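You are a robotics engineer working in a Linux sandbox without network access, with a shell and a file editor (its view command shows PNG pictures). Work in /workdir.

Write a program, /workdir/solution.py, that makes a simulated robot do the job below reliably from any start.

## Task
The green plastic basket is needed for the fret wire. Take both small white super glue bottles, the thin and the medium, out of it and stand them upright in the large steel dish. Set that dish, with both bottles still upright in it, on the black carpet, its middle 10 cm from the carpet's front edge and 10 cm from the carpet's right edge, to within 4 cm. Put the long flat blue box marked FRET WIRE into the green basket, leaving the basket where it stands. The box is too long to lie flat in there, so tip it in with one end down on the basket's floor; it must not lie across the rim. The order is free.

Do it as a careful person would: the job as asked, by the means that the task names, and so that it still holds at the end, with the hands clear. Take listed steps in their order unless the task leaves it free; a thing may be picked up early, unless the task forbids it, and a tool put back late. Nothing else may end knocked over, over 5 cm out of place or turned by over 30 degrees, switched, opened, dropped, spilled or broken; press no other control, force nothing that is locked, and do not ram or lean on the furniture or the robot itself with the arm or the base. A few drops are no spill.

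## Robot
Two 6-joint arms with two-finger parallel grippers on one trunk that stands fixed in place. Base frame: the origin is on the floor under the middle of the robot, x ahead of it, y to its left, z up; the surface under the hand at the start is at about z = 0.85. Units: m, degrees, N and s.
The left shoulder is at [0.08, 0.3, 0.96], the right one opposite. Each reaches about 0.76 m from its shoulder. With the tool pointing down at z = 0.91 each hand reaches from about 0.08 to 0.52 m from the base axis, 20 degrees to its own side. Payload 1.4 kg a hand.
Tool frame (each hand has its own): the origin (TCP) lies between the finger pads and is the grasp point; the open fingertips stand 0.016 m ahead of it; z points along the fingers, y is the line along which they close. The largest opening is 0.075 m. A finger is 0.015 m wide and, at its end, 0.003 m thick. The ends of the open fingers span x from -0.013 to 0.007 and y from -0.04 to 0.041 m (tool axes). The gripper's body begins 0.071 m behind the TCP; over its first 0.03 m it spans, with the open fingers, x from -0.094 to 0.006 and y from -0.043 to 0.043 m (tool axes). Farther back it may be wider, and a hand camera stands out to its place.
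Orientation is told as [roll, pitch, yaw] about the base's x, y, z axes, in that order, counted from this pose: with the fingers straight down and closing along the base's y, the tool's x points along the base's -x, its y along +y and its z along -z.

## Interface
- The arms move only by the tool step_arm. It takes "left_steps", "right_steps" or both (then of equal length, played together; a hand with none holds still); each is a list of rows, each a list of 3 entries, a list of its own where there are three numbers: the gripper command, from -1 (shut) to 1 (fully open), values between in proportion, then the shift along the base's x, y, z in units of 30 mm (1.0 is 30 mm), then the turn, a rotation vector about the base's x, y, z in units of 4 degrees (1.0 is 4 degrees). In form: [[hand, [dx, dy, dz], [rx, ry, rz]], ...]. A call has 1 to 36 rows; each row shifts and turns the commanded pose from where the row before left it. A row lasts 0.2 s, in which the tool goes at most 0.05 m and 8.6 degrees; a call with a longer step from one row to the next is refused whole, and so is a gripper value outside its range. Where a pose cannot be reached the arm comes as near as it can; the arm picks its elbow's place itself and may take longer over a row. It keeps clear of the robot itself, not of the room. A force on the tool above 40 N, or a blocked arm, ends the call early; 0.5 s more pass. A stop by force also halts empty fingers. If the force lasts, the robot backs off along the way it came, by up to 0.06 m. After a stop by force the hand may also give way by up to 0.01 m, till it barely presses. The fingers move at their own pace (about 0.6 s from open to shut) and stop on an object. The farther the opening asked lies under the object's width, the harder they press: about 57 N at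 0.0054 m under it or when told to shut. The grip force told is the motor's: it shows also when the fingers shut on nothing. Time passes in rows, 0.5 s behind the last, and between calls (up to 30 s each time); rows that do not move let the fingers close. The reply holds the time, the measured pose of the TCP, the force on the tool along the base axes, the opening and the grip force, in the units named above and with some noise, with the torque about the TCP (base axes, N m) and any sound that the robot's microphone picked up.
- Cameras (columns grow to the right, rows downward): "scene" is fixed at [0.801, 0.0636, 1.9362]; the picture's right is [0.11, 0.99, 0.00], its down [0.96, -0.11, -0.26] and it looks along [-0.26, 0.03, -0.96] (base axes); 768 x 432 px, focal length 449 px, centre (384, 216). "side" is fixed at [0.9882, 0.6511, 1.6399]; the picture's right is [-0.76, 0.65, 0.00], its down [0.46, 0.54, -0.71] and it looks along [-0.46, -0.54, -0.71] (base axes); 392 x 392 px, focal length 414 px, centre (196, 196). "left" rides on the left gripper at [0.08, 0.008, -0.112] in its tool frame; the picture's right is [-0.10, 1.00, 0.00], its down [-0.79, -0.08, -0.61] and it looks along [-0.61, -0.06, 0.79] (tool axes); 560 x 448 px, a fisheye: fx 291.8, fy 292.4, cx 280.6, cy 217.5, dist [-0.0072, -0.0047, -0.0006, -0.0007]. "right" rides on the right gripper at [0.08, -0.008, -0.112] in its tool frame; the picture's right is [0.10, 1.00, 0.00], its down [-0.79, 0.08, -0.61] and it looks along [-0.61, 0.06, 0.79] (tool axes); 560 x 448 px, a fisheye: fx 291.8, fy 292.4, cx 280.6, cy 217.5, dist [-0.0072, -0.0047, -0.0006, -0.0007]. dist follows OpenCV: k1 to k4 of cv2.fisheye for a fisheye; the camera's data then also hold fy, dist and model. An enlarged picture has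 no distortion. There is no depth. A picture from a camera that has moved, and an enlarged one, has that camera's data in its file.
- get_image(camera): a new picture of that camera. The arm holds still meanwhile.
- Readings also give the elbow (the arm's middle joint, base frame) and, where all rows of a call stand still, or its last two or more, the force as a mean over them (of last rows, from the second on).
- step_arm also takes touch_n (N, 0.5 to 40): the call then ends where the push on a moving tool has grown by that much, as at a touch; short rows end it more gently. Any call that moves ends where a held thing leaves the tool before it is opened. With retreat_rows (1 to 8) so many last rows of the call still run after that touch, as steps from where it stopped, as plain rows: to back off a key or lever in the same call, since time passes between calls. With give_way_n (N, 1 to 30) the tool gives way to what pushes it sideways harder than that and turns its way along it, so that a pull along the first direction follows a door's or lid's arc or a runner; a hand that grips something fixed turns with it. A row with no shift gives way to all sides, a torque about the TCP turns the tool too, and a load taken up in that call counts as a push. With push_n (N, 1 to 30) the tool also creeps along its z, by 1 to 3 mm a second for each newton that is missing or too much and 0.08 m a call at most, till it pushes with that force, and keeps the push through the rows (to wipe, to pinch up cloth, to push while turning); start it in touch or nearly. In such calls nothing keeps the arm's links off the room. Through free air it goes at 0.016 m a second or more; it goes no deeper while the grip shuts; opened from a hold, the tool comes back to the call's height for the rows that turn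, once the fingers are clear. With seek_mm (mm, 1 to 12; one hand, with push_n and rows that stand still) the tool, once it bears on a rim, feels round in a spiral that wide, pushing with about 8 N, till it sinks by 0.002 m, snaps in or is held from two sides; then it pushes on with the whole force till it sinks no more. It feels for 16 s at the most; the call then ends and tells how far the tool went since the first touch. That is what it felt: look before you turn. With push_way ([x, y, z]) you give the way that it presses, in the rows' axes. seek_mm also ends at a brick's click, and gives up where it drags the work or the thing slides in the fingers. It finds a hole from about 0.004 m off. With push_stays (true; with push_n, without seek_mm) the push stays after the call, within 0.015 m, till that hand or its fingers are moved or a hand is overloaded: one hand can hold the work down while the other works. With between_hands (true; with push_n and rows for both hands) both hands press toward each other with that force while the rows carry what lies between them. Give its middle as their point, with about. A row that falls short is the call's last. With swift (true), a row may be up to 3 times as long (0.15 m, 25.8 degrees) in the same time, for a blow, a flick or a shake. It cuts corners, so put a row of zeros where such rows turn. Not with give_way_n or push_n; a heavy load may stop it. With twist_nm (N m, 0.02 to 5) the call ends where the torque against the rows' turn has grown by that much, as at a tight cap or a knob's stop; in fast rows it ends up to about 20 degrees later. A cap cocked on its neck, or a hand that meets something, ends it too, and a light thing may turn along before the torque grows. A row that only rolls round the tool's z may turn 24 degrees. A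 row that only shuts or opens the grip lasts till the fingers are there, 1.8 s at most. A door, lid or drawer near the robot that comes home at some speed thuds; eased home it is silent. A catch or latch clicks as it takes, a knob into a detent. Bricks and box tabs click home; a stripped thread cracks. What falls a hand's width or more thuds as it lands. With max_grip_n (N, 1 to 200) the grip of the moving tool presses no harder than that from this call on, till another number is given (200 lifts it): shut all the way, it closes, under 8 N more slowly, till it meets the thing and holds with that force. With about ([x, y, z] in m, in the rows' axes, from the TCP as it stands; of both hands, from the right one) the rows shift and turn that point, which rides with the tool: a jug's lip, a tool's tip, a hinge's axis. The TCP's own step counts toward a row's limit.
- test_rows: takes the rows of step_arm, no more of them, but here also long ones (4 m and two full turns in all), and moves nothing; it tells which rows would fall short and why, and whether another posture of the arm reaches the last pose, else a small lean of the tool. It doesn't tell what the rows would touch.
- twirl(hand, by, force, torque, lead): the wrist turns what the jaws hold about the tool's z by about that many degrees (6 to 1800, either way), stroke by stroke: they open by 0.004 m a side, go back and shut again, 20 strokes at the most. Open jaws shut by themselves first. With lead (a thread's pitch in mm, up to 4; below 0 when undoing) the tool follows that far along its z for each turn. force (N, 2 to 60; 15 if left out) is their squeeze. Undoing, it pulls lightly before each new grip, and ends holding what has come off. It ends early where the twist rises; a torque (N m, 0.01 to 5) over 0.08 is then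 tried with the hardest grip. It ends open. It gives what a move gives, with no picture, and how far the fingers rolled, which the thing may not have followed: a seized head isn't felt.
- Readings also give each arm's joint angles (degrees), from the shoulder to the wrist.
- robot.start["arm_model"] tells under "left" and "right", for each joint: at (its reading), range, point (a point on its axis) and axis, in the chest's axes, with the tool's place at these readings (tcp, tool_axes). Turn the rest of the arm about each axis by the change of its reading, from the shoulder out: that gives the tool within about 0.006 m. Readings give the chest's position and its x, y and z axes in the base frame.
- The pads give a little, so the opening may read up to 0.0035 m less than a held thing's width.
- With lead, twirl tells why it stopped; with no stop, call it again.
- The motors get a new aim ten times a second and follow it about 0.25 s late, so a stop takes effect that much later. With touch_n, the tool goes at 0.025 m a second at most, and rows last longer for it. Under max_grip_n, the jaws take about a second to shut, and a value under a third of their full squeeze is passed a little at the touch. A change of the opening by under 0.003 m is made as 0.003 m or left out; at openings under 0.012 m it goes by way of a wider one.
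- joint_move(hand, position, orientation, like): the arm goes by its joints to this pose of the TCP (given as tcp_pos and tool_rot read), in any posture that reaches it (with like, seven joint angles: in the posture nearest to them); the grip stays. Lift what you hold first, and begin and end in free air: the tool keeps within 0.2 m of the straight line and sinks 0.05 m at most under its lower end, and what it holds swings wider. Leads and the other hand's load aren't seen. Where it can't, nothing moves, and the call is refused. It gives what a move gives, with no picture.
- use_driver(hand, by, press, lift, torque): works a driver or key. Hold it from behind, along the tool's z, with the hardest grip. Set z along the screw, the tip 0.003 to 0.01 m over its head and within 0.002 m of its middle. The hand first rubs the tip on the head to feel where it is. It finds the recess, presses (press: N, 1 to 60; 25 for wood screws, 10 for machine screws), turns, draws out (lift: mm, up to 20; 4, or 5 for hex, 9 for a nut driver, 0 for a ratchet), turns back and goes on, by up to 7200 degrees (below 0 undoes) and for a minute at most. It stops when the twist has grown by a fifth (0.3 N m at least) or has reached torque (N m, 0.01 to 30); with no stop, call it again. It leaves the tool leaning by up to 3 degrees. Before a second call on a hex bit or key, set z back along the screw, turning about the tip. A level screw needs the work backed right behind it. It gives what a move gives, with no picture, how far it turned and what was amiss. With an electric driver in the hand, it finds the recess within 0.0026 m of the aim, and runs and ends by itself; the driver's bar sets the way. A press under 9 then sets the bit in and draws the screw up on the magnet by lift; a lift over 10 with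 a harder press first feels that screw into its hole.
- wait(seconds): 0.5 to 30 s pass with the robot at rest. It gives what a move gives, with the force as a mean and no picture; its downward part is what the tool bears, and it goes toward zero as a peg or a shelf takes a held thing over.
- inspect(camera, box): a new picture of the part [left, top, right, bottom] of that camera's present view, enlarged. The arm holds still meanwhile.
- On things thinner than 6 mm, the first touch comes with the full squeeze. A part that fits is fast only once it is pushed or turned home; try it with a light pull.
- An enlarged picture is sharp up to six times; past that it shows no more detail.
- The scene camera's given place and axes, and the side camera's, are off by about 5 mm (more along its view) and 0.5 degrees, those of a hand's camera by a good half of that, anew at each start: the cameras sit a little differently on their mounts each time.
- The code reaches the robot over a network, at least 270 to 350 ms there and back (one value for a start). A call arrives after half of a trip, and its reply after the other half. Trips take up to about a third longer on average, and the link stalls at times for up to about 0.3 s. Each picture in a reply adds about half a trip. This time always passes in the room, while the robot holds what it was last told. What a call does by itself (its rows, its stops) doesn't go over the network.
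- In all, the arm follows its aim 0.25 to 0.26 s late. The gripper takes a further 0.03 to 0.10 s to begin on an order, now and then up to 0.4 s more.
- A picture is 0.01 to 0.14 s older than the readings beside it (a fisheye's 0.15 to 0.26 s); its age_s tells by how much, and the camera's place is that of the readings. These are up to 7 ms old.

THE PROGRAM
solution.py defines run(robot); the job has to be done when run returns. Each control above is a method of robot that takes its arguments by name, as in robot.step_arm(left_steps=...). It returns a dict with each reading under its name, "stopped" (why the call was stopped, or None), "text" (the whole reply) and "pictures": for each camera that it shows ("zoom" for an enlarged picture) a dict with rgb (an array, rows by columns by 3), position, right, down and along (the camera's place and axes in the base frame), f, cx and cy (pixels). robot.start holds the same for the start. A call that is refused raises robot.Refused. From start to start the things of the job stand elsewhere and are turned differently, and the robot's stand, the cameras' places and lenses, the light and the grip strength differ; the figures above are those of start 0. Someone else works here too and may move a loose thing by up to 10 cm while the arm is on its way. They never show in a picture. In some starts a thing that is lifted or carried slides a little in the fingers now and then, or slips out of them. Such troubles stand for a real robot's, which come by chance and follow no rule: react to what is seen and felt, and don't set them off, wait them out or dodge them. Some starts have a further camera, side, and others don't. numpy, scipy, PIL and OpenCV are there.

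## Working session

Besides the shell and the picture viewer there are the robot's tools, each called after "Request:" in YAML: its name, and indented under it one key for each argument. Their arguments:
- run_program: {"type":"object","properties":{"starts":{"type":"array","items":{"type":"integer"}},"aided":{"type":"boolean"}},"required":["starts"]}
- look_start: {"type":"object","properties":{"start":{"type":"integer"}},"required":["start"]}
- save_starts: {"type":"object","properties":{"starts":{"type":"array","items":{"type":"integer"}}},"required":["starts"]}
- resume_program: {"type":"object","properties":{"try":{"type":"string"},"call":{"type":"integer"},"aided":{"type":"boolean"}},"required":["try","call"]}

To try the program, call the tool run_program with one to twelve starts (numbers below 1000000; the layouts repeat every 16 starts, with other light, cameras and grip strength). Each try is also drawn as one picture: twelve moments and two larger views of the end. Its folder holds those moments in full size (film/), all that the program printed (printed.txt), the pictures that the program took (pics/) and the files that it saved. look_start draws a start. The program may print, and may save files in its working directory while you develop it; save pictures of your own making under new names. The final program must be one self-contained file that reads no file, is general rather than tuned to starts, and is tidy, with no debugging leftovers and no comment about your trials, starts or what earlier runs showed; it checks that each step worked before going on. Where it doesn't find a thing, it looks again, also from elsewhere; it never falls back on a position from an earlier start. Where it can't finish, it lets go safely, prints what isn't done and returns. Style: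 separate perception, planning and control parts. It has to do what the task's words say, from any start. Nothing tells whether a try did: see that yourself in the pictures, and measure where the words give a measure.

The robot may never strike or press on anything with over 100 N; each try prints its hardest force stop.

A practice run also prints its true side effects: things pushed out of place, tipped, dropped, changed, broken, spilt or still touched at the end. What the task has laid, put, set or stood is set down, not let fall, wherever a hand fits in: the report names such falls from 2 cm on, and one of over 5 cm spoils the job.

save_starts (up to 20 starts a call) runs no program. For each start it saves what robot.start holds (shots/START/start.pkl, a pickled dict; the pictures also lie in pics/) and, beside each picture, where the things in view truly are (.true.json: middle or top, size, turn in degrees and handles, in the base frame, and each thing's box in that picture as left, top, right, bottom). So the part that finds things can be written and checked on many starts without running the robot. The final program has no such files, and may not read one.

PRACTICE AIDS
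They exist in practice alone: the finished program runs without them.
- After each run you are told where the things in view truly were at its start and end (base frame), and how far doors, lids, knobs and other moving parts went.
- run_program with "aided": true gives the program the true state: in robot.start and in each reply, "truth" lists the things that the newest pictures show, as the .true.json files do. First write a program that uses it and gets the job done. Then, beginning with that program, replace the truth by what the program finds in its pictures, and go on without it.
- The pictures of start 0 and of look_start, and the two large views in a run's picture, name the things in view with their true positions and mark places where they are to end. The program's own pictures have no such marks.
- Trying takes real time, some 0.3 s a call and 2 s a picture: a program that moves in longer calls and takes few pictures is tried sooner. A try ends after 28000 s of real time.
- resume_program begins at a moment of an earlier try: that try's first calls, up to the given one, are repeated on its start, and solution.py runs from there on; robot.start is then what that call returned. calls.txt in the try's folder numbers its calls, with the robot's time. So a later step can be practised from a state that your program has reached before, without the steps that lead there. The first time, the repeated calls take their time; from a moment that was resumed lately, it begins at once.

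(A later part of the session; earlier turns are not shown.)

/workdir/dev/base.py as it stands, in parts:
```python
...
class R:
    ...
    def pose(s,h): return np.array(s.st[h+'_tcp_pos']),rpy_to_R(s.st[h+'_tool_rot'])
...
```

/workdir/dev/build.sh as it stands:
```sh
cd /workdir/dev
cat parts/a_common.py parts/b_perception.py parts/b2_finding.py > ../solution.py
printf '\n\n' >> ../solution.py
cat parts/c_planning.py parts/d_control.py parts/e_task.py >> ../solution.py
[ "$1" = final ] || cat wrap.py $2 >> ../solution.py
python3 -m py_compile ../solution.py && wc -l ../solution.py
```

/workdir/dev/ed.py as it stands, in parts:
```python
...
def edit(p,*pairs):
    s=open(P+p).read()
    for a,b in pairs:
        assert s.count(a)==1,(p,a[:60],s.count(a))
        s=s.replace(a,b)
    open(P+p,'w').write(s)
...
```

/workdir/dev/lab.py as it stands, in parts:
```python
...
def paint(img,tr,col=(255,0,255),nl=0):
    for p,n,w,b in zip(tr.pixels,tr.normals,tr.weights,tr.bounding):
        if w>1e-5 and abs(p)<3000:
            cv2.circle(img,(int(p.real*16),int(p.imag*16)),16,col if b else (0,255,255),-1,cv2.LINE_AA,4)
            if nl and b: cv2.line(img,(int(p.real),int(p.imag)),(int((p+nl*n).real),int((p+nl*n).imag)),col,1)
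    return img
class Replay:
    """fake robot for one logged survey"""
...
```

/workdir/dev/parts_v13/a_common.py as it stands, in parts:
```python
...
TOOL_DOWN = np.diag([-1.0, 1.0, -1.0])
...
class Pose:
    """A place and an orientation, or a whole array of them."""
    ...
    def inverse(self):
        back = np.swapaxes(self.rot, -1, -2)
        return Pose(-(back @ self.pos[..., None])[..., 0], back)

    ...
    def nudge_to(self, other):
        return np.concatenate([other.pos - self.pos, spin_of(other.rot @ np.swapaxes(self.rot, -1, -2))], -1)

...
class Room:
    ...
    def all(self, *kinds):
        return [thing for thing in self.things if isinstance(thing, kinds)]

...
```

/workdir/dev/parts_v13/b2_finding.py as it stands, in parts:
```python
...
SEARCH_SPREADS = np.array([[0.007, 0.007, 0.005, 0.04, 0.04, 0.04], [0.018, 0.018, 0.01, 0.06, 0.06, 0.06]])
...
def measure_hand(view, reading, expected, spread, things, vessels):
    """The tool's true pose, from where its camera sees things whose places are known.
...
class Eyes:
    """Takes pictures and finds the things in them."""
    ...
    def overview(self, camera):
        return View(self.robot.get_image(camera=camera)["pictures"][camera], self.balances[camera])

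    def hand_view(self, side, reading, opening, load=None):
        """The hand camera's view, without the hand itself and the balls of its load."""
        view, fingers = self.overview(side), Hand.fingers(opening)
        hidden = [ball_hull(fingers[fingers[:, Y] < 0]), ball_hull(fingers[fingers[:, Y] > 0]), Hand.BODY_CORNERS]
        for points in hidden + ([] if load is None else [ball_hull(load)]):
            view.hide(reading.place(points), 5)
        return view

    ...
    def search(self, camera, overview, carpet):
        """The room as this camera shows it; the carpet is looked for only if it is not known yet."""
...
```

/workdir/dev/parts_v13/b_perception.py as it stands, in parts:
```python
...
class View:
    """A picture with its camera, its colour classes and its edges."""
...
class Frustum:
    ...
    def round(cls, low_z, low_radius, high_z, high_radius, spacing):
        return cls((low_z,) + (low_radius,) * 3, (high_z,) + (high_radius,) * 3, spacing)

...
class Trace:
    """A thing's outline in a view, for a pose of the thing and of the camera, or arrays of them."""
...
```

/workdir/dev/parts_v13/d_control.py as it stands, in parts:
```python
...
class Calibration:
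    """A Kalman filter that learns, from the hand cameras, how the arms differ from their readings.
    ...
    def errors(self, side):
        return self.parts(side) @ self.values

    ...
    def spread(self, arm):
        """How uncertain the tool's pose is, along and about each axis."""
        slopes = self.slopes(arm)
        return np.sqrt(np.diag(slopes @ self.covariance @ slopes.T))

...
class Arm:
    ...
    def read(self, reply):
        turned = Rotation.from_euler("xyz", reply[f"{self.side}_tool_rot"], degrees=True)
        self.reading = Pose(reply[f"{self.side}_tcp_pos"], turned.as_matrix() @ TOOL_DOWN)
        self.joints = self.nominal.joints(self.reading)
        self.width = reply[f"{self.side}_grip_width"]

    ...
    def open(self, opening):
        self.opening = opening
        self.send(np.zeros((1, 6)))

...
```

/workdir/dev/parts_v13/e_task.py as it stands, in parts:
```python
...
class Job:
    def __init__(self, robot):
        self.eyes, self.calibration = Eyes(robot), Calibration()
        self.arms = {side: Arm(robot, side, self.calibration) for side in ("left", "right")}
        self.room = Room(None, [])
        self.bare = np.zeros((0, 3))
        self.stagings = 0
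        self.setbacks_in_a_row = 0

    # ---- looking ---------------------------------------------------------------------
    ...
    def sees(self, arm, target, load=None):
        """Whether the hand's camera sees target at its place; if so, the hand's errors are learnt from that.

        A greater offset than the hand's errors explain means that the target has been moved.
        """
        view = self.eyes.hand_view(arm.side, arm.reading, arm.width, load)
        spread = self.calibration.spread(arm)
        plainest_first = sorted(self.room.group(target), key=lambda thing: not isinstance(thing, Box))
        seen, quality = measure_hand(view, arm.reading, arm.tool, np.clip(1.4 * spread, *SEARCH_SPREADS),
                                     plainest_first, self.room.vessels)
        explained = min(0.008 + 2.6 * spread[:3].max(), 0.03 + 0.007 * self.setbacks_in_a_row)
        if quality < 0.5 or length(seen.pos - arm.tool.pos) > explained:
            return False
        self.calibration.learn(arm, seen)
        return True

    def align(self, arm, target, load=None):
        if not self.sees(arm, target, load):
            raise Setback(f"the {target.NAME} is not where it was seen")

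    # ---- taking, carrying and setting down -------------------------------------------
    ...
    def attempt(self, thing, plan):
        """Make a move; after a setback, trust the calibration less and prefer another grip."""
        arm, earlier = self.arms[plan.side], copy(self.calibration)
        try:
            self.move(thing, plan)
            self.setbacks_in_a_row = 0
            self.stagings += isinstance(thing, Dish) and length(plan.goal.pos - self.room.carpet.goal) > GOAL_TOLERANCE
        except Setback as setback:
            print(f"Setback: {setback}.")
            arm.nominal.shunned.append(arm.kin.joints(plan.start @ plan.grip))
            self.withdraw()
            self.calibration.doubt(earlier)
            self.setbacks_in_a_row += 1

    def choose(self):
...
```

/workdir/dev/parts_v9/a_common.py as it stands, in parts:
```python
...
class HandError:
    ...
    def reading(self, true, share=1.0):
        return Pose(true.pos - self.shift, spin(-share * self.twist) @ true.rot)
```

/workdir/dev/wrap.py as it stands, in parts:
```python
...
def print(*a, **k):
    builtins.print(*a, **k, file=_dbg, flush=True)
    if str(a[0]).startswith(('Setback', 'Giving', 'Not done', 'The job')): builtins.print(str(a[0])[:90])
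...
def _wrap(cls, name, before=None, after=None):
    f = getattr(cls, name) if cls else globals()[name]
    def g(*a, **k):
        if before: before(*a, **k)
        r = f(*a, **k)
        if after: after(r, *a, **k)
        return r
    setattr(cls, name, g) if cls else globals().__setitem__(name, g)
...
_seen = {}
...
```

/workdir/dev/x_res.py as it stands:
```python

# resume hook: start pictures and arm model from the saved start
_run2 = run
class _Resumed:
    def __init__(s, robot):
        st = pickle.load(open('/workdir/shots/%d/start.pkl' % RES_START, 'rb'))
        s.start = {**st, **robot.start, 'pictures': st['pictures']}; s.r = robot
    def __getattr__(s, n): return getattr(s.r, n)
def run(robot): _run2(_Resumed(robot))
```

```bash
cd /workdir; cat > dev/t36.py <<'E'
exec(open('/workdir/dev/lab.py').read())
P='/workdir/runs/047_start280/pics/'
def load(n):
    p=json.load(open(P+n+'.json')); p['rgb']=cv2.imread(P+n+'.png')[...,::-1].copy(); return p
st=pickle.load(open('/workdir/shots/280/start.pkl','rb'))
class Rb: start=st
ey=Eyes(Rb); ey.robot=Replay(None,load('331_scene'),[load('%d_zoom'%i) for i in range(332,341)])
room=ey.search('scene',ey.overview('scene'),None); print([(t.NAME,t.pose.pos,t.pose.rot[:,2].round(2)) for t in room.things])
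b=[b for b in room.all(Bottle) if not b.upright][0]
r0=Pose(st['right_tcp_pos'],Rotation.from_euler('xyz',st['right_tool_rot'],degrees=True).as_matrix()@TOOL_DOWN); mount=r0.inverse()@View(st['pictures']['right']).camera
ims=[]
for n in ('344','346','361','364','379','382'):
    p=load(n+'_right'); reading=View(p).camera@mount.inverse(); ey.robot.over=p; v=ey.hand_view('right',reading,0.043)
    for sp in SEARCH_SPREADS[::-1][:1]:
        seen,q=measure_hand(v,reading,reading,sp,[b],room.vessels); d=reading.nudge_to(seen); loc=seen.inverse()@b.pose
        print(n,reading.pos,(1000*d[:3]).round(),np.degrees(d[3:]).round(1),'q %.2f'%q,'bottle in tool',(1000*loc.pos).round(),loc.rot[:,2].round(2))
    ims.append(paint(p['rgb'].copy(),Trace(v,b,seen@mount))[90:400,140:420])
cv2.imwrite('/workdir/pics/v.png',np.vstack([np.hstack(ims[::2]),np.hstack(ims[1::2])])[...,::-1])
E
python dev/t36.py
```

```text
[('basket', array([0.518, 0.136, 0.85 ]), array([-0., -0.,  1.])), ('dish', array([0.553, 0.331, 0.85 ]), array([-0.,  0.,  1.])), ('box', array([0.458, 0.507, 0.85 ]), array([0., 0., 1.])), ('bottle', array([0.542, 0.353, 0.864]), array([-0., -0.,  1.])), ('bottle', array([ 0.451, -0.168,  0.864]), array([ 0.01, -1.  , -0.  ]))]
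344 [ 0.437 -0.256  0.977] [15.  7.  4.] [-2.8 -0.2 -2.8] q 0.94 bottle in tool [-19. -13. 141.] [-0.73  0.05 -0.68]
346 [ 0.411 -0.221  0.907] [18.  6.  1.] [-2.4  2.9 -3.5] q 0.91 bottle in tool [ 2. 16. 66.] [-0.72  0.01 -0.69]
361 [ 0.438 -0.257  0.981] [15.  7.  4.] [-2.7 -0.5 -2.7] q 0.93 bottle in tool [-20. -15. 144.] [-0.74  0.05 -0.67]
364 [ 0.409 -0.224  0.908] [19.  3.  1.] [ 1.   3.9 -2.4] q 0.86 bottle in tool [ 1. 18. 71.] [-0.68 -0.   -0.74]
379 [ 0.438 -0.27   0.979] [14.  7.  6.] [-3.2 -0.5 -2.9] q 0.92 bottle in tool [-10. -15. 154.] [-0.74  0.05 -0.67]
382 [ 0.41  -0.23   0.906] [18.  5.  3.] [-1.   4.2 -3.1] q 0.92 bottle in tool [ 9. 18. 74.] [-0.72  0.   -0.69]
```

View /workdir/pics/v.png

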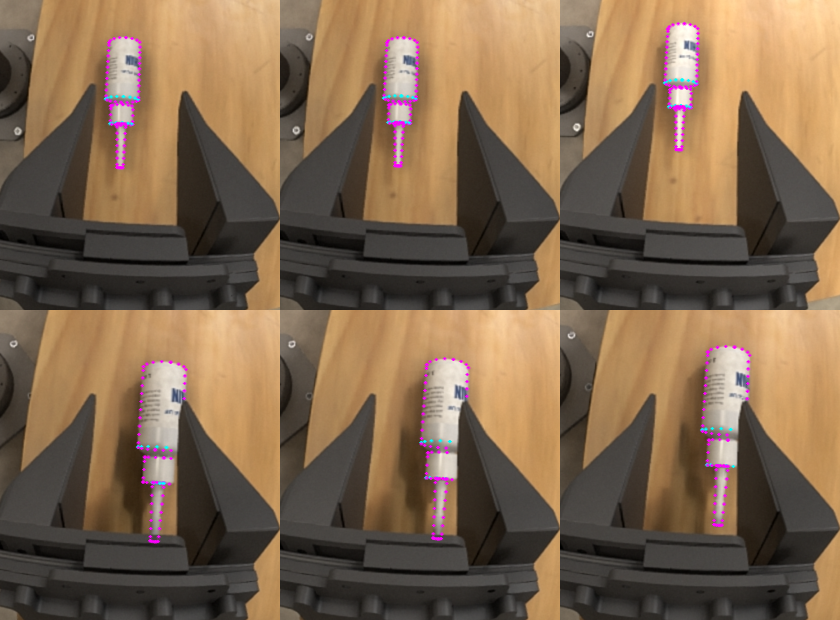

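```bash
cd /workdir; sed -n '281,298p' runs/047_start280/calls.txt | tr '\n' ';'; cat > dev/x_h.py <<'E'
RES_START = 280
_init = Calibration.__init__
def _init2(s):
    _init(s); s.values[:3] = [0.016, 0.006, 0.0]; s.covariance = s.UNKNOWN.copy(); s.covariance[:2, :2] = np.eye(2) * 0.004 ** 2
Calibration.__init__ = _init2
_al = _aligned
def _more(r, job, arm, *a, **k):
    print('      joints', np.degrees(arm.joints).round(), 'err', (job.calibration.errors(arm.side)[:6] * 1000).round(), np.degrees(job.calibration.errors(arm.side)[6:]).round(1), 'd', (_seen['d'][:3] * 1000).round(), np.degrees(_seen['d'][3:]).round(1), 'spread', (_seen['spread'][:3] * 1000).round())
_wrap(Job, 'sees', None, _more)
MOST_STEPS = 4
E
cat dev/x_res.py >> dev/x_h.py; sh dev/build.sh x x_h.py
```

```text
281 713.9 s step_arm;282 715.6 s step_arm;283 721.1 s step_arm;284 723.2 s step_arm;285 725.1 s step_arm;286 726.5 s step_arm;287 728.0 s step_arm;288 729.6 s step_arm;289 731.0 s step_arm;290 732.5 s step_arm;291 734.0 s step_arm;292 735.2 s step_arm;293 736.3 s step_arm;294 739.5 s step_arm;295 744.5 s step_arm;296 744.8 s get_image;297 745.4 s inspect;298 747.1 s inspect;2234 ../solution.py
```

Request:
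resume_program:
  try: "047_start280"
  call: 261

```text
start 280: the program ran to its end; ended at 969 s after 121 calls; force stops 0; side effects: none; picture: runs/049_start280/film.png
truly, at the start (base frame, m): thin super glue bottle middle [0.502, 0.16, 0.883], turned -90.0 degrees; parts dish top [0.55, -0.054, 0.864], turned 153.0 degrees; medium super glue bottle middle [0.502, 0.1, 0.883], turned -90.0 degrees; steel parts dish middle [0.55, -0.054, 0.871], turned 153.0 degrees; black bench carpet top [0.79, 0.3, 0.856], turned -90.0 degrees; fret wire box middle [0.439, 0.499, 0.857], turned -73.0 degrees; used battery box middle [0.502, 0.13, 0.885], turned -90.0 degrees; glue nozzle cap middle [0.502, 0.16, 0.94], turned -90.0 degrees; glue nozzle cap middle [0.502, 0.1, 0.938], turned -90.0 degrees
truly, at the end (base frame, m): thin super glue bottle middle [0.479, -0.121, 0.879], turned 95.0 degrees; parts dish top [0.535, 0.324, 0.864], turned 150.0 degrees; medium super glue bottle middle [0.524, 0.346, 0.893], turned -86.0 degrees; steel parts dish middle [0.535, 0.324, 0.871], turned 150.0 degrees; black bench carpet top [0.79, 0.3, 0.856], turned -90.0 degrees; fret wire box middle [0.439, 0.499, 0.857], turned -73.0 degrees; used battery box middle [0.502, 0.13, 0.885], turned -90.0 degrees
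truly, parts that move: multimeter dial turns from 0 (shut) to 180 (open) degrees: 0 at the start, 0 to 0 on the way, 0 at the end
Setback: the bottle is not where it was seen.
Setback: the bottle is not where it was seen.
Not done: both bottles upright in the dish; the dish at its place on the carpet; the box t
```

```bash
cd /workdir; cut -c1-200 runs/049_start280/debug.txt; grep -v "^$" runs/049_start280/steps.txt | awk '$1>=45 && $1<=62' | cut -c1-110
```

```text
SURVEY call 14 bas[0.518 0.136] dis[0.553 0.331] box[0.458 0.507] bot[0.542 0.353] bot[ 0.416 -0.075]t90 goal [0.747 0.191]
PLAN bottle right merit -16.11 open 0.043 tilt 10 [ 31.  40.  61.  70.  -3. -18.] -> [ 0.457 -0.187  0.864] t90 [  9.  29.  79.  74. -10. -99.]  cpu 36
   align bottle ok [10. 24. -1.] [-4.3 -4.6 -3.6] change 19.0 q 0.80 left 0.6
      joints [ 31.  40.  37.  94.  -3. -18.] err [ 5. 21. -0.  2.  5. -0.] [ 1.  -0.  -0.  -1.3 -5.6 -3.5] d [-6. 18. -1.] [-4.3 -4.6 -3.6] spread [18. 18. 10.]
   align bottle ok [15. 20.  2.] [-6.7 -2.6 -3.8] change 6.4 q 0.82 left 3.2
      joints [ 27.  40.  52.  80.   3. -11.] err [ 8. 23. -0.  1.  5. -0.] [ 1.1 -0.1 -0.2 -0.4 -6.5 -3.7] d [ 5. -3.  3.] [-2.9  0.8 -0.6] spread [7. 7. 5.]
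   width 0.0274
   borne at -0.0008
SURVEY call 47 bas[0.518 0.136] dis[0.553 0.331] box[0.458 0.507] bot[0.542 0.353] bot[ 0.456 -0.187]t90 goal [0.747 0.191]
PLAN bottle right merit -4.51 open 0.043 tilt 40 [-14.  37.  85.  68.  45. -74.] -> [ 0.504 -0.112  0.85 ] t0 [ 31.  27.  87.  38. -37. -48.]  cpu 68
   align bottle ok [35. 13.  2.] [-6.2  9.6 -2.3] change 26.8 q 0.92 left 1.5
      joints [-18.  31.  70.  91.  44. -69.] err [28.  9.  9.  8. 12. -2.] [ 1.3 -0.  -0.2  1.7 -6.5 -7.5] d [23. -4. 14.] [-1.1  6.8 -2.9] spread [12. 11.  9.]
   align bottle NO [23.  8.  6.] [-5.7  9.5 -3.8] change 14.2 q 0.94 left 14.2
      joints [-14.  29.  90.  68.  45. -69.] err [28.  9.  9.  8. 12. -2.] [ 1.3 -0.  -0.2  1.7 -6.5 -7.5] d [-13.  -4.   4.] [-0.2  1.6 -0.5] spread [7. 7. 5.]
Setback: the bottle is not where it was seen.
SURVEY call 65 bas[0.518 0.136] dis[0.553 0.331] box[0.458 0.507] bot[0.542 0.353] bot[ 0.456 -0.187]t90 goal [0.747 0.191]
PLAN bottle right merit -5.40 open 0.043 tilt 40 [-14.  37.  85.  68.  45. -74.] -> [ 0.504 -0.112  0.85 ] t0 [ 31.  27.  87.  38. -37. -48.]  cpu 100
   align bottle ok [38. 13.  1.] [-6.1 10.9 -2.1] change 28.8 q 0.92 left 1.0
      joints [-18.  31.  70.  91.  44. -70.] err [38. 11. 10.  6. 10. -2.] [ 1.3 -0.1 -0.2  3.1 -7.2 -7.4] d [26. -4. 13.] [-1.1  8.  -2.8] spread [18. 17. 10.]
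   align bottle NO [24. 10.  6.] [-6.6 11.1 -4.3] change 16.8 q 0.91 left 16.8
      joints [-15.  28.  93.  66.  46. -68.] err [38. 11. 10.  6. 10. -2.] [ 1.3 -0.1 -0.2  3.1 -7.2 -7.4] d [-16.  -3.   6.] [-0.9  1.6 -1. ] spread [7. 7. 5.]
Setback: the bottle is not where it was seen.
SURVEY call 82 bas[0.518 0.136] dis[0.553 0.331] box[0.458 0.507] bot[0.542 0.353] bot[ 0.456 -0.187]t90 goal [0.747 0.191]
PLAN bottle right merit -5.96 open 0.043 tilt 40 [-4. 30. 81. 69. 46. 92.] -> [ 0.504 -0.112  0.85 ] t0 [  0.  44.  74.  62.  55. -89.]  cpu 131
   align bottle ok [24.  5.  4.] [-1.7  7.2 -1.6] change 24.9 q 0.80 left 0.3
      joints [-8. 27. 62. 95. 46. 98.] err [42.  4.  5.  2.  2. -2.] [ 1.3 -0.  -0.2  2.9 -2.5 -4.9] d [22. -5. 11.] [ 3.8  5.3 -1.5] spread [18. 18. 10.]
   align bottle ok [18.  6.  5.] [-0.5  9.5 -2.3] change 8.0 q 0.83 left 3.3
      joints [-2. 19. 88. 68. 43. 92.] err [40. -2.  9.  1.  1. -4.] [ 2.   0.5  0.2  2.4 -1.4 -6.3] d [-6.  4.  3.] [1.8 3.5 0.1] spread [7. 7. 5.]
   align bottle ok [18.  6.  5.] [-0.4  9.5 -2.5] change 2.8 q 0.82 left 1.8
      joints [-1. 19. 88. 66. 42. 92.] err [40. -4.  9.  1.  1. -4.] [ 2.3  0.6  0.3  2.5 -1.1 -6.6] d [-2.  2.  1.] [0.6 2.3 0.3] spread [7. 7. 5.]
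   width 0.0277
   borne at 0.0036
SURVEY call 121 bas[0.518 0.136] dis[0.553 0.331] box[0.458 0.507] bot[0.542 0.353] bot[ 0.494 -0.114] goal [0.747 0.191]
Not done: both bottles upright in the dish; the dish at its place on the carpet; the box tipped into the basket.
48 r open<take<move 1 t788 [ 0.122 -0.651  0.986] w0.0433 F [ 0. -2.  0.]  # 
49 r travel<take<move 24 t794 [ 0.44  -0.27   0.978] w0.0433 F [-7.  4. -2.]  # 
51 r settle<take<move 8 t797 [ 0.419 -0.241  0.908] w0.0433 F [ 2. -2.  0.]  # 
52 r settle<take<move 2 t799 [ 0.418 -0.24   0.908] w0.0433 F [ 2. -1.  2.]  # 
54 r lift<withdraw<attempt 9 t802 [ 0.419 -0.239  0.986] w0.0433 F [ 1.  1. -2.]  # 
55 r travel<park<viewpoints 19 t807 [ 0.123 -0.65   0.987] w0.0433 F [ 1.  2. -2.]  # 
```

```bash
cd /workdir; cat > /tmp/e.py <<'E'
exec(open('/workdir/dev/ed.py').read())
edit('e_task.py',
("""        self.stagings = 0
        self.setbacks_in_a_row = 0
""","""        self.stagings = 0
        self.misses_in_a_row = 0
"""),
("""        A greater offset than the hand's errors explain means that the target has been moved.
""","""        A greater offset than the hand's errors explain means that the target has been moved; each
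        miss in a row makes it likelier that those errors are greater than was thought.
"""),
("explained = min(0.008 + 2.6 * spread[:3].max(), 0.03 + 0.007 * self.setbacks_in_a_row)","explained = min(0.008 + 2.6 * spread[:3].max(), 0.03) + 0.007 * self.misses_in_a_row"),
("""        if not self.sees(arm, target, load):
""","""        if not self.sees(arm, target, load):
            self.misses_in_a_row += 1
"""),
("""            self.setbacks_in_a_row = 0
            self.stagings +=""","""            self.misses_in_a_row = 0
            self.stagings +="""),
("""            self.setbacks_in_a_row += 1
""",""))
E
python /tmp/e.py; grep -n "in_a_row" dev/parts/*.py dev/wrap.py | cut -c1-160; sed -i 's/MOST_STEPS = 4/MOST_STEPS = 3/' dev/x_h.py; sh dev/build.sh x x_h.py
```

```text
dev/parts/e_task.py:144:        self.misses_in_a_row = 0
dev/parts/e_task.py:193:        explained = min(0.008 + 2.6 * spread[:3].max(), 0.03) + 0.007 * self.misses_in_a_row
dev/parts/e_task.py:201:            self.misses_in_a_row += 1
dev/parts/e_task.py:336:            self.misses_in_a_row = 0
2235 ../solution.py
```

Request:
resume_program:
  try: "047_start280"
  call: 261

```text
start 280: the program ran to its end; ended at 889 s after 91 calls; force stops 0; side effects: glue tipped; picture: runs/050_start280/film.png
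truly, at the start (base frame, m): thin super glue bottle middle [0.502, 0.16, 0.883], turned -90.0 degrees; parts dish top [0.55, -0.054, 0.864], turned 153.0 degrees; medium super glue bottle middle [0.502, 0.1, 0.883], turned -90.0 degrees; steel parts dish middle [0.55, -0.054, 0.871], turned 153.0 degrees; black bench carpet top [0.79, 0.3, 0.856], turned -90.0 degrees; fret wire box middle [0.439, 0.499, 0.857], turned -73.0 degrees; used battery box middle [0.502, 0.13, 0.885], turned -90.0 degrees; glue nozzle cap middle [0.502, 0.16, 0.94], turned -90.0 degrees; glue nozzle cap middle [0.502, 0.1, 0.938], turned -90.0 degrees
truly, at the end (base frame, m): thin super glue bottle middle [0.426, -0.226, 0.864], turned -2.0 degrees; parts dish top [0.535, 0.324, 0.864], turned 150.0 degrees; medium super glue bottle middle [0.524, 0.346, 0.893], turned -86.0 degrees; steel parts dish middle [0.535, 0.324, 0.871], turned 150.0 degrees; black bench carpet top [0.79, 0.3, 0.856], turned -90.0 degrees; fret wire box middle [0.439, 0.499, 0.857], turned -73.0 degrees; used battery box middle [0.502, 0.13, 0.885], turned -90.0 degrees
Setback: the bottle is not where it was seen.
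Setback: the fingers missed the bottle.
Not done: both bottles upright in the dish; the dish at its place on the carpet; the box t
```

```bash
cd /workdir && cp dev/sol_047.py solution.py && cp dev/parts_v13/* dev/parts/ && cmp dev/sol_047.py solution.py && wc solution.py && python -m py_compile solution.py && grep -nE "open\(|truth|pickle|imwrite|np\.save|np\.load" solution.py | head
```

```text
 2124 11389 99217 solution.py
1717:    def open(self, opening):
1964:        arm.open(plan.opening)
1981:            arm.open(plan.opening)
2014:            arm.open(opening)
2067:        arm.open(plan.opening)
2078:                    arm.open(min(arm.width + 0.012, FULL_OPENING))
```

Request:
run_program:
  starts: [288,289,290,291,292,293,294,295,296,297,298,299]
  aided: false

```text
start 288: the program ran to its end; ended at 422 s after 189 calls; force stops 0; side effects: none; picture: runs/051_start288/film.png
truly, at the start (base frame, m): thin super glue bottle middle [0.502, 0.14, 0.883], turned -90.0 degrees; parts dish top [0.523, -0.156, 0.864], turned 4.0 degrees; medium super glue bottle middle [0.502, 0.08, 0.883], turned -90.0 degrees; steel parts dish middle [0.523, -0.156, 0.871], turned 4.0 degrees; black bench carpet top [0.79, 0.3, 0.856], turned -90.0 degrees; fret wire box middle [0.486, 0.401, 0.857], turned 96.0 degrees; used battery box middle [0.502, 0.11, 0.885], turned -90.0 degrees; glue nozzle cap middle [0.502, 0.14, 0.94], turned -90.0 degrees; glue nozzle cap middle [0.502, 0.08, 0.938], turned -90.0 degrees
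truly, at the end (base frame, m): thin super glue bottle middle [0.752, 0.164, 0.899], turned -52.0 degrees; parts dish top [0.735, 0.186, 0.87], turned 3.0 degrees; medium super glue bottle middle [0.724, 0.212, 0.899], turned -51.0 degrees; steel parts dish middle [0.735, 0.186, 0.877], turned 3.0 degrees; black bench carpet top [0.79, 0.3, 0.856], turned -90.0 degrees; fret wire box middle [0.502, 0.099, 0.899], turned 0.0 degrees; used battery box middle [0.502, 0.11, 0.885], turned -90.0 degrees
truly, parts that move: multimeter dial turns from 0 (shut) to 180 (open) degrees: 0 at the start, 0 to 0 on the way, 0 at the end
The job is done.

start 289: the program ran to its end; ended at 588 s after 237 calls; force stops 0; side effects: none; picture: runs/051_start289/film.png
truly, at the start (base frame, m): thin super glue bottle middle [0.502, -0.008, 0.883], turned -90.0 degrees; parts dish top [0.565, -0.23, 0.864], turned -26.0 degrees; medium super glue bottle middle [0.502, -0.068, 0.883], turned -90.0 degrees; steel parts dish middle [0.565, -0.23, 0.871], turned -26.0 degrees; black bench carpet top [0.79, 0.3, 0.856], turned -90.0 degrees; fret wire box middle [0.467, 0.331, 0.857], turned 121.0 degrees; used battery box middle [0.502, -0.038, 0.885], turned -90.0 degrees; glue nozzle cap middle [0.502, -0.068, 0.938], turned -90.0 degrees; glue nozzle cap middle [0.502, -0.008, 0.94], turned -90.0 degrees
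truly, at the end (base frame, m): thin super glue bottle middle [0.733, 0.213, 0.899], turned 167.0 degrees; parts dish top [0.733, 0.186, 0.87], turned -22.0 degrees; medium super glue bottle middle [0.76, 0.175, 0.899], turned -151.0 degrees; steel parts dish middle [0.733, 0.186, 0.877], turned -22.0 degrees; black bench carpet top [0.79, 0.3, 0.856], turned -90.0 degrees; fret wire box middle [0.523, -0.039, 0.908], turned 90.0 degrees; used battery box middle [0.502, -0.038, 0.885], turned -90.0 degrees
truly, parts that move: multimeter dial turns from 0 (shut) to 180 (open) degrees: 0 at the start, 0 to 0 on the way, 0 at the end
Setback: the left arm stopped in row 4 (left hand): the held thing left the tool; the commanded pose is now the measured one.
The job is done.

start 290: the program ran to its end; ended at 376 s after 118 calls; force stops 2, the hardest at 41 N; side effects: parts dish tipped; parts dish on the floor; parts dish was dropped, not set down; picture: runs/051_start290/film.png
truly, at the start (base frame, m): thin super glue bottle middle [0.502, 0.019, 0.883], turned -90.0 degrees; parts dish top [0.521, -0.212, 0.864], turned 84.0 degrees; medium super glue bottle middle [0.502, -0.041, 0.883], turned -90.0 degrees; steel parts dish middle [0.521, -0.212, 0.871], turned 84.0 degrees; black bench carpet top [0.79, 0.25, 0.856], turned -90.0 degrees; fret wire box middle [0.428, 0.27, 0.857], turned 156.0 degrees; used battery box middle [0.502, -0.011, 0.885], turned -90.0 degrees; glue nozzle cap middle [0.502, -0.041, 0.938], turned -90.0 degrees; glue nozzle cap middle [0.502, 0.019, 0.94], turned -90.0 degrees
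truly, at the end (base frame, m): thin super glue bottle middle [0.502, 0.019, 0.883], turned -90.0 degrees; parts dish top [0.346, 0.34, 0.028], turned 96.0 degrees; medium super glue bottle middle [0.502, -0.041, 0.883], turned -90.0 degrees; steel parts dish middle [0.346, 0.34, 0.021], turned 96.0 degrees; black bench carpet top [0.79, 0.25, 0.856], turned -90.0 degrees; fret wire box middle [0.428, 0.27, 0.857], turned 156.0 degrees; used battery box middle [0.502, -0.011, 0.885], turned -90.0 degrees
Setback: the dish is not where it was seen.
Setback: the right arm stopped in row 3 (right hand): the force on the tool passed its limit at 41 N (the readings are from after the stop); the commanded pose is now the measured one.
Setback: the dish is not where it was seen.
Not done: both bottles upright in the dish; the dish at its place on the carpet; the box tipped into the basket.

start 291: the program ran to its end; ended at 435 s after 189 calls; force stops 0; side effects: none; picture: runs/051_start291/film.png
truly, at the start (base frame, m): thin super glue bottle middle [0.452, 0.127, 0.883], turned -90.0 degrees; parts dish top [0.492, -0.186, 0.864], turned 12.0 degrees; medium super glue bottle middle [0.452, 0.067, 0.883], turned -90.0 degrees; steel parts dish middle [0.492, -0.186, 0.871], turned 12.0 degrees; black bench carpet top [0.74, 0.25, 0.856], turned -90.0 degrees; fret wire box middle [0.472, 0.317, 0.857], turned -165.0 degrees; used battery box middle [0.452, 0.097, 0.885], turned -90.0 degrees; glue nozzle cap middle [0.452, 0.127, 0.94], turned -90.0 degrees; glue nozzle cap middle [0.452, 0.067, 0.938], turned -90.0 degrees
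truly, at the end (base frame, m): thin super glue bottle middle [0.681, 0.156, 0.899], turned -65.0 degrees; parts dish top [0.672, 0.132, 0.87], turned 10.0 degrees; medium super glue bottle middle [0.66, 0.101, 0.899], turned -9.0 degrees; steel parts dish middle [0.672, 0.132, 0.877], turned 10.0 degrees; black bench carpet top [0.74, 0.25, 0.856], turned -90.0 degrees; fret wire box middle [0.452, 0.086, 0.899], turned 180.0 degrees; used battery box middle [0.452, 0.097, 0.885], turned -90.0 degrees
truly, parts that move: multimeter dial turns from 0 (shut) to 180 (open) degrees: 0 at the start, 0 to 0 on the way, 0 at the end
The job is done.

start 292: the program ran to its end; ended at 422 s after 194 calls; force stops 0; side effects: none; picture: runs/051_start292/film.png
truly, at the start (base frame, m): thin super glue bottle middle [0.452, 0.117, 0.883], turned -90.0 degrees; parts dish top [0.488, -0.188, 0.864], turned -38.0 degrees; medium super glue bottle middle [0.452, 0.057, 0.883], turned -90.0 degrees; steel parts dish middle [0.488, -0.188, 0.871], turned -38.0 degrees; black bench carpet top [0.74, 0.35, 0.856], turned -90.0 degrees; fret wire box middle [0.459, 0.398, 0.857], turned 169.0 degrees; used battery box middle [0.452, 0.087, 0.885], turned -90.0 degrees; glue nozzle cap middle [0.452, 0.117, 0.94], turned -90.0 degrees; glue nozzle cap middle [0.452, 0.057, 0.938], turned -90.0 degrees
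truly, at the end (base frame, m): thin super glue bottle middle [0.692, 0.266, 0.899], turned -72.0 degrees; parts dish top [0.689, 0.236, 0.87], turned -36.0 degrees; medium super glue bottle middle [0.677, 0.209, 0.899], turned -27.0 degrees; steel parts dish middle [0.689, 0.236, 0.877], turned -36.0 degrees; black bench carpet top [0.74, 0.35, 0.856], turned -90.0 degrees; fret wire box middle [0.451, 0.076, 0.899], turned 0.0 degrees; used battery box middle [0.452, 0.087, 0.885], turned -90.0 degrees
truly, parts that move: multimeter dial turns from 0 (shut) to 180 (open) degrees: 0 at the start, 0 to 0 on the way, 0 at the end
The job is done.

start 293: the program ran to its end; ended at 317 s after 152 calls; force stops 0; side effects: none; picture: runs/051_start293/film.png
truly, at the start (base frame, m): thin super glue bottle middle [0.452, 0.186, 0.883], turned -90.0 degrees; parts dish top [0.468, -0.002, 0.864], turned 175.0 degrees; medium super glue bottle middle [0.452, 0.126, 0.883], turned -90.0 degrees; steel parts dish middle [0.468, -0.002, 0.871], turned 175.0 degrees; black bench carpet top [0.74, 0.35, 0.856], turned -90.0 degrees; fret wire box middle [0.35, 0.52, 0.857], turned -172.0 degrees; used battery box middle [0.452, 0.156, 0.885], turned -90.0 degrees; glue nozzle cap middle [0.452, 0.186, 0.94], turned -90.0 degrees; glue nozzle cap middle [0.452, 0.126, 0.938], turned -90.0 degrees
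truly, at the end (base frame, m): thin super glue bottle middle [0.691, 0.256, 0.899], turned -59.0 degrees; parts dish top [0.687, 0.229, 0.87], turned 171.0 degrees; medium super glue bottle middle [0.683, 0.195, 0.899], turned -31.0 degrees; steel parts dish middle [0.687, 0.229, 0.877], turned 171.0 degrees; black bench carpet top [0.74, 0.35, 0.856], turned -90.0 degrees; fret wire box middle [0.452, 0.145, 0.899], turned 0.0 degrees; used battery box middle [0.452, 0.156, 0.885], turned -90.0 degrees
truly, parts that move: multimeter dial turns from 0 (shut) to 180 (open) degrees: 0 at the start, 0 to 0 on the way, 0 at the end
The job is done.

start 294: the program ran to its end; ended at 400 s after 183 calls; force stops 0; side effects: none; picture: runs/051_start294/film.png
truly, at the start (base frame, m): thin super glue bottle middle [0.452, 0.12, 0.883], turned -90.0 degrees; parts dish top [0.489, -0.209, 0.864], turned -40.0 degrees; medium super glue bottle middle [0.452, 0.06, 0.883], turned -90.0 degrees; steel parts dish middle [0.489, -0.209, 0.871], turned -40.0 degrees; black bench carpet top [0.74, 0.3, 0.856], turned -90.0 degrees; fret wire box middle [0.386, 0.456, 0.857], turned -16.0 degrees; used battery box middle [0.452, 0.09, 0.885], turned -90.0 degrees; glue nozzle cap middle [0.452, 0.12, 0.94], turned -90.0 degrees; glue nozzle cap middle [0.452, 0.06, 0.938], turned -90.0 degrees
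truly, at the end (base frame, m): thin super glue bottle middle [0.684, 0.211, 0.899], turned -68.0 degrees; parts dish top [0.676, 0.185, 0.87], turned -49.0 degrees; medium super glue bottle middle [0.674, 0.151, 0.899], turned -27.0 degrees; steel parts dish middle [0.676, 0.185, 0.877], turned -49.0 degrees; black bench carpet top [0.74, 0.3, 0.856], turned -90.0 degrees; fret wire box middle [0.452, 0.079, 0.899], turned 180.0 degrees; used battery box middle [0.452, 0.09, 0.885], turned -90.0 degrees
The job is done.

start 295: the program ran to its end; ended at 389 s after 172 calls; force stops 0; side effects: none; picture: runs/051_start295/film.png
truly, at the start (base frame, m): thin super glue bottle middle [0.452, 0.011, 0.883], turned -90.0 degrees; parts dish top [0.511, -0.243, 0.864], turned 2.0 degrees; medium super glue bottle middle [0.452, -0.049, 0.883], turned -90.0 degrees; steel parts dish middle [0.511, -0.243, 0.871], turned 2.0 degrees; black bench carpet top [0.74, 0.1, 0.856], turned -90.0 degrees; fret wire box middle [0.388, 0.135, 0.857], turned -94.0 degrees; used battery box middle [0.452, -0.019, 0.885], turned -90.0 degrees; glue nozzle cap middle [0.452, -0.049, 0.938], turned -90.0 degrees; glue nozzle cap middle [0.452, 0.011, 0.94], turned -90.0 degrees
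truly, at the end (base frame, m): thin super glue bottle middle [0.683, -0.042, 0.899], turned 175.0 degrees; parts dish top [0.68, -0.014, 0.87], turned -1.0 degrees; medium super glue bottle middle [0.69, 0.013, 0.899], turned 148.0 degrees; steel parts dish middle [0.68, -0.014, 0.877], turned -1.0 degrees; black bench carpet top [0.74, 0.1, 0.856], turned -90.0 degrees; fret wire box middle [0.453, -0.03, 0.899], turned 180.0 degrees; used battery box middle [0.452, -0.019, 0.885], turned -90.0 degrees
truly, parts that move: multimeter dial turns from 0 (shut) to 180 (open) degrees: 0 at the start, 0 to 0 on the way, 0 at the end
Setback: the left arm stopped in row 4 (left hand): the held thing left the tool; the commanded pose is now the measured one.
The job is done.

start 296: the program ran to its end; ended at 484 s after 217 calls; force stops 0; side effects: none; picture: runs/051_start296/film.png
truly, at the start (base frame, m): thin super glue bottle middle [0.502, 0.16, 0.883], turned -90.0 degrees; parts dish top [0.55, -0.054, 0.864], turned 153.0 degrees; medium super glue bottle middle [0.502, 0.1, 0.883], turned -90.0 degrees; steel parts dish middle [0.55, -0.054, 0.871], turned 153.0 degrees; black bench carpet top [0.79, 0.3, 0.856], turned -90.0 degrees; fret wire box middle [0.439, 0.499, 0.857], turned -73.0 degrees; used battery box middle [0.502, 0.13, 0.885], turned -90.0 degrees; glue nozzle cap middle [0.502, 0.16, 0.94], turned -90.0 degrees; glue nozzle cap middle [0.502, 0.1, 0.938], turned -90.0 degrees
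truly, at the end (base frame, m): thin super glue bottle middle [0.726, 0.22, 0.899], turned -58.0 degrees; parts dish top [0.727, 0.192, 0.87], turned 169.0 degrees; medium super glue bottle middle [0.739, 0.169, 0.899], turned 46.0 degrees; steel parts dish middle [0.727, 0.192, 0.877], turned 169.0 degrees; black bench carpet top [0.79, 0.3, 0.856], turned -90.0 degrees; fret wire box middle [0.504, 0.119, 0.899], turned 180.0 degrees; used battery box middle [0.502, 0.13, 0.885], turned -90.0 degrees
truly, parts that move: multimeter dial turns from 0 (shut) to 180 (open) degrees: 0 at the start, 0 to 0 on the way, 0 at the end
Setback: the left arm stopped in row 11 (left hand): the held thing left the tool; the commanded pose is now the measured one.
The job is done.

start 297: the program ran to its end; ended at 326 s after 151 calls; force stops 0; side effects: none; picture: runs/051_start297/film.png
truly, at the start (base frame, m): thin super glue bottle middle [0.452, 0.068, 0.883], turned -90.0 degrees; parts dish top [0.477, -0.186, 0.864], turned 146.0 degrees; medium super glue bottle middle [0.452, 0.008, 0.883], turned -90.0 degrees; steel parts dish middle [0.477, -0.186, 0.871], turned 146.0 degrees; black bench carpet top [0.74, 0.3, 0.856], turned -90.0 degrees; fret wire box middle [0.401, 0.411, 0.857], turned -118.0 degrees; used battery box middle [0.452, 0.038, 0.885], turned -90.0 degrees; glue nozzle cap middle [0.452, 0.068, 0.94], turned -90.0 degrees; glue nozzle cap middle [0.452, 0.008, 0.938], turned -90.0 degrees
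truly, at the end (base frame, m): thin super glue bottle middle [0.666, 0.175, 0.899], turned 158.0 degrees; parts dish top [0.687, 0.192, 0.87], turned 165.0 degrees; medium super glue bottle middle [0.711, 0.21, 0.899], turned -179.0 degrees; steel parts dish middle [0.687, 0.192, 0.877], turned 165.0 degrees; black bench carpet top [0.74, 0.3, 0.856], turned -90.0 degrees; fret wire box middle [0.453, 0.027, 0.899], turned 180.0 degrees; used battery box middle [0.452, 0.038, 0.885], turned -90.0 degrees
truly, parts that move: multimeter dial turns from 0 (shut) to 180 (open) degrees: 0 at the start, 0 to 0 on the way, 0 at the end
The job is done.

start 298: the program ran to its end; ended at 522 s after 198 calls; force stops 0; side effects: none; picture: runs/051_start298/film.png
truly, at the start (base frame, m): thin super glue bottle middle [0.452, -0.064, 0.883], turned -90.0 degrees; parts dish top [0.492, -0.374, 0.864], turned -20.0 degrees; medium super glue bottle middle [0.452, -0.124, 0.883], turned -90.0 degrees; steel parts dish middle [0.492, -0.374, 0.871], turned -20.0 degrees; black bench carpet top [0.74, 0.3, 0.856], turned -90.0 degrees; fret wire box middle [0.536, 0.145, 0.857], turned 6.0 degrees; used battery box middle [0.452, -0.094, 0.885], turned -90.0 degrees; glue nozzle cap middle [0.452, -0.124, 0.938], turned -90.0 degrees; glue nozzle cap middle [0.452, -0.064, 0.94], turned -90.0 degrees
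truly, at the end (base frame, m): thin super glue bottle middle [0.688, 0.163, 0.899], turned -147.0 degrees; parts dish top [0.683, 0.19, 0.87], turned -18.0 degrees; medium super glue bottle middle [0.702, 0.21, 0.899], turned 102.0 degrees; steel parts dish middle [0.683, 0.19, 0.877], turned -18.0 degrees; black bench carpet top [0.74, 0.3, 0.856], turned -90.0 degrees; fret wire box middle [0.452, -0.105, 0.899], turned 0.0 degrees; used battery box middle [0.452, -0.094, 0.885], turned -90.0 degrees
truly, parts that move: multimeter dial turns from 0 (shut) to 180 (open) degrees: 0 at the start, 0 to 0 on the way, 0 at the end
Setback: the bottle is not where it was seen.
The job is done.

start 299: the program ran to its end; ended at 406 s after 177 calls; force stops 0; side effects: none; picture: runs/051_start299/film.png
truly, at the start (base frame, m): thin super glue bottle middle [0.452, 0.101, 0.883], turned -90.0 degrees; parts dish top [0.513, -0.152, 0.864], turned -93.0 degrees; medium super glue bottle middle [0.452, 0.041, 0.883], turned -90.0 degrees; steel parts dish middle [0.513, -0.152, 0.871], turned -93.0 degrees; black bench carpet top [0.74, 0.3, 0.856], turned -90.0 degrees; fret wire box middle [0.489, 0.271, 0.857], turned -162.0 degrees; used battery box middle [0.452, 0.071, 0.885], turned -90.0 degrees; glue nozzle cap middle [0.452, 0.101, 0.94], turned -90.0 degrees; glue nozzle cap middle [0.452, 0.041, 0.938], turned -90.0 degrees
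truly, at the end (base frame, m): thin super glue bottle middle [0.694, 0.202, 0.899], turned -29.0 degrees; parts dish top [0.687, 0.178, 0.87], turned -69.0 degrees; medium super glue bottle middle [0.665, 0.159, 0.899], turned 8.0 degrees; steel parts dish middle [0.687, 0.178, 0.877], turned -69.0 degrees; black bench carpet top [0.74, 0.3, 0.856], turned -90.0 degrees; fret wire box middle [0.45, 0.06, 0.899], turned 180.0 degrees; used battery box middle [0.452, 0.071, 0.885], turned -90.0 degrees
truly, parts that move: multimeter dial turns from 0 (shut) to 180 (open) degrees: 0 at the start, 0 to 0 on the way, 0 at the end
The job is done.
```

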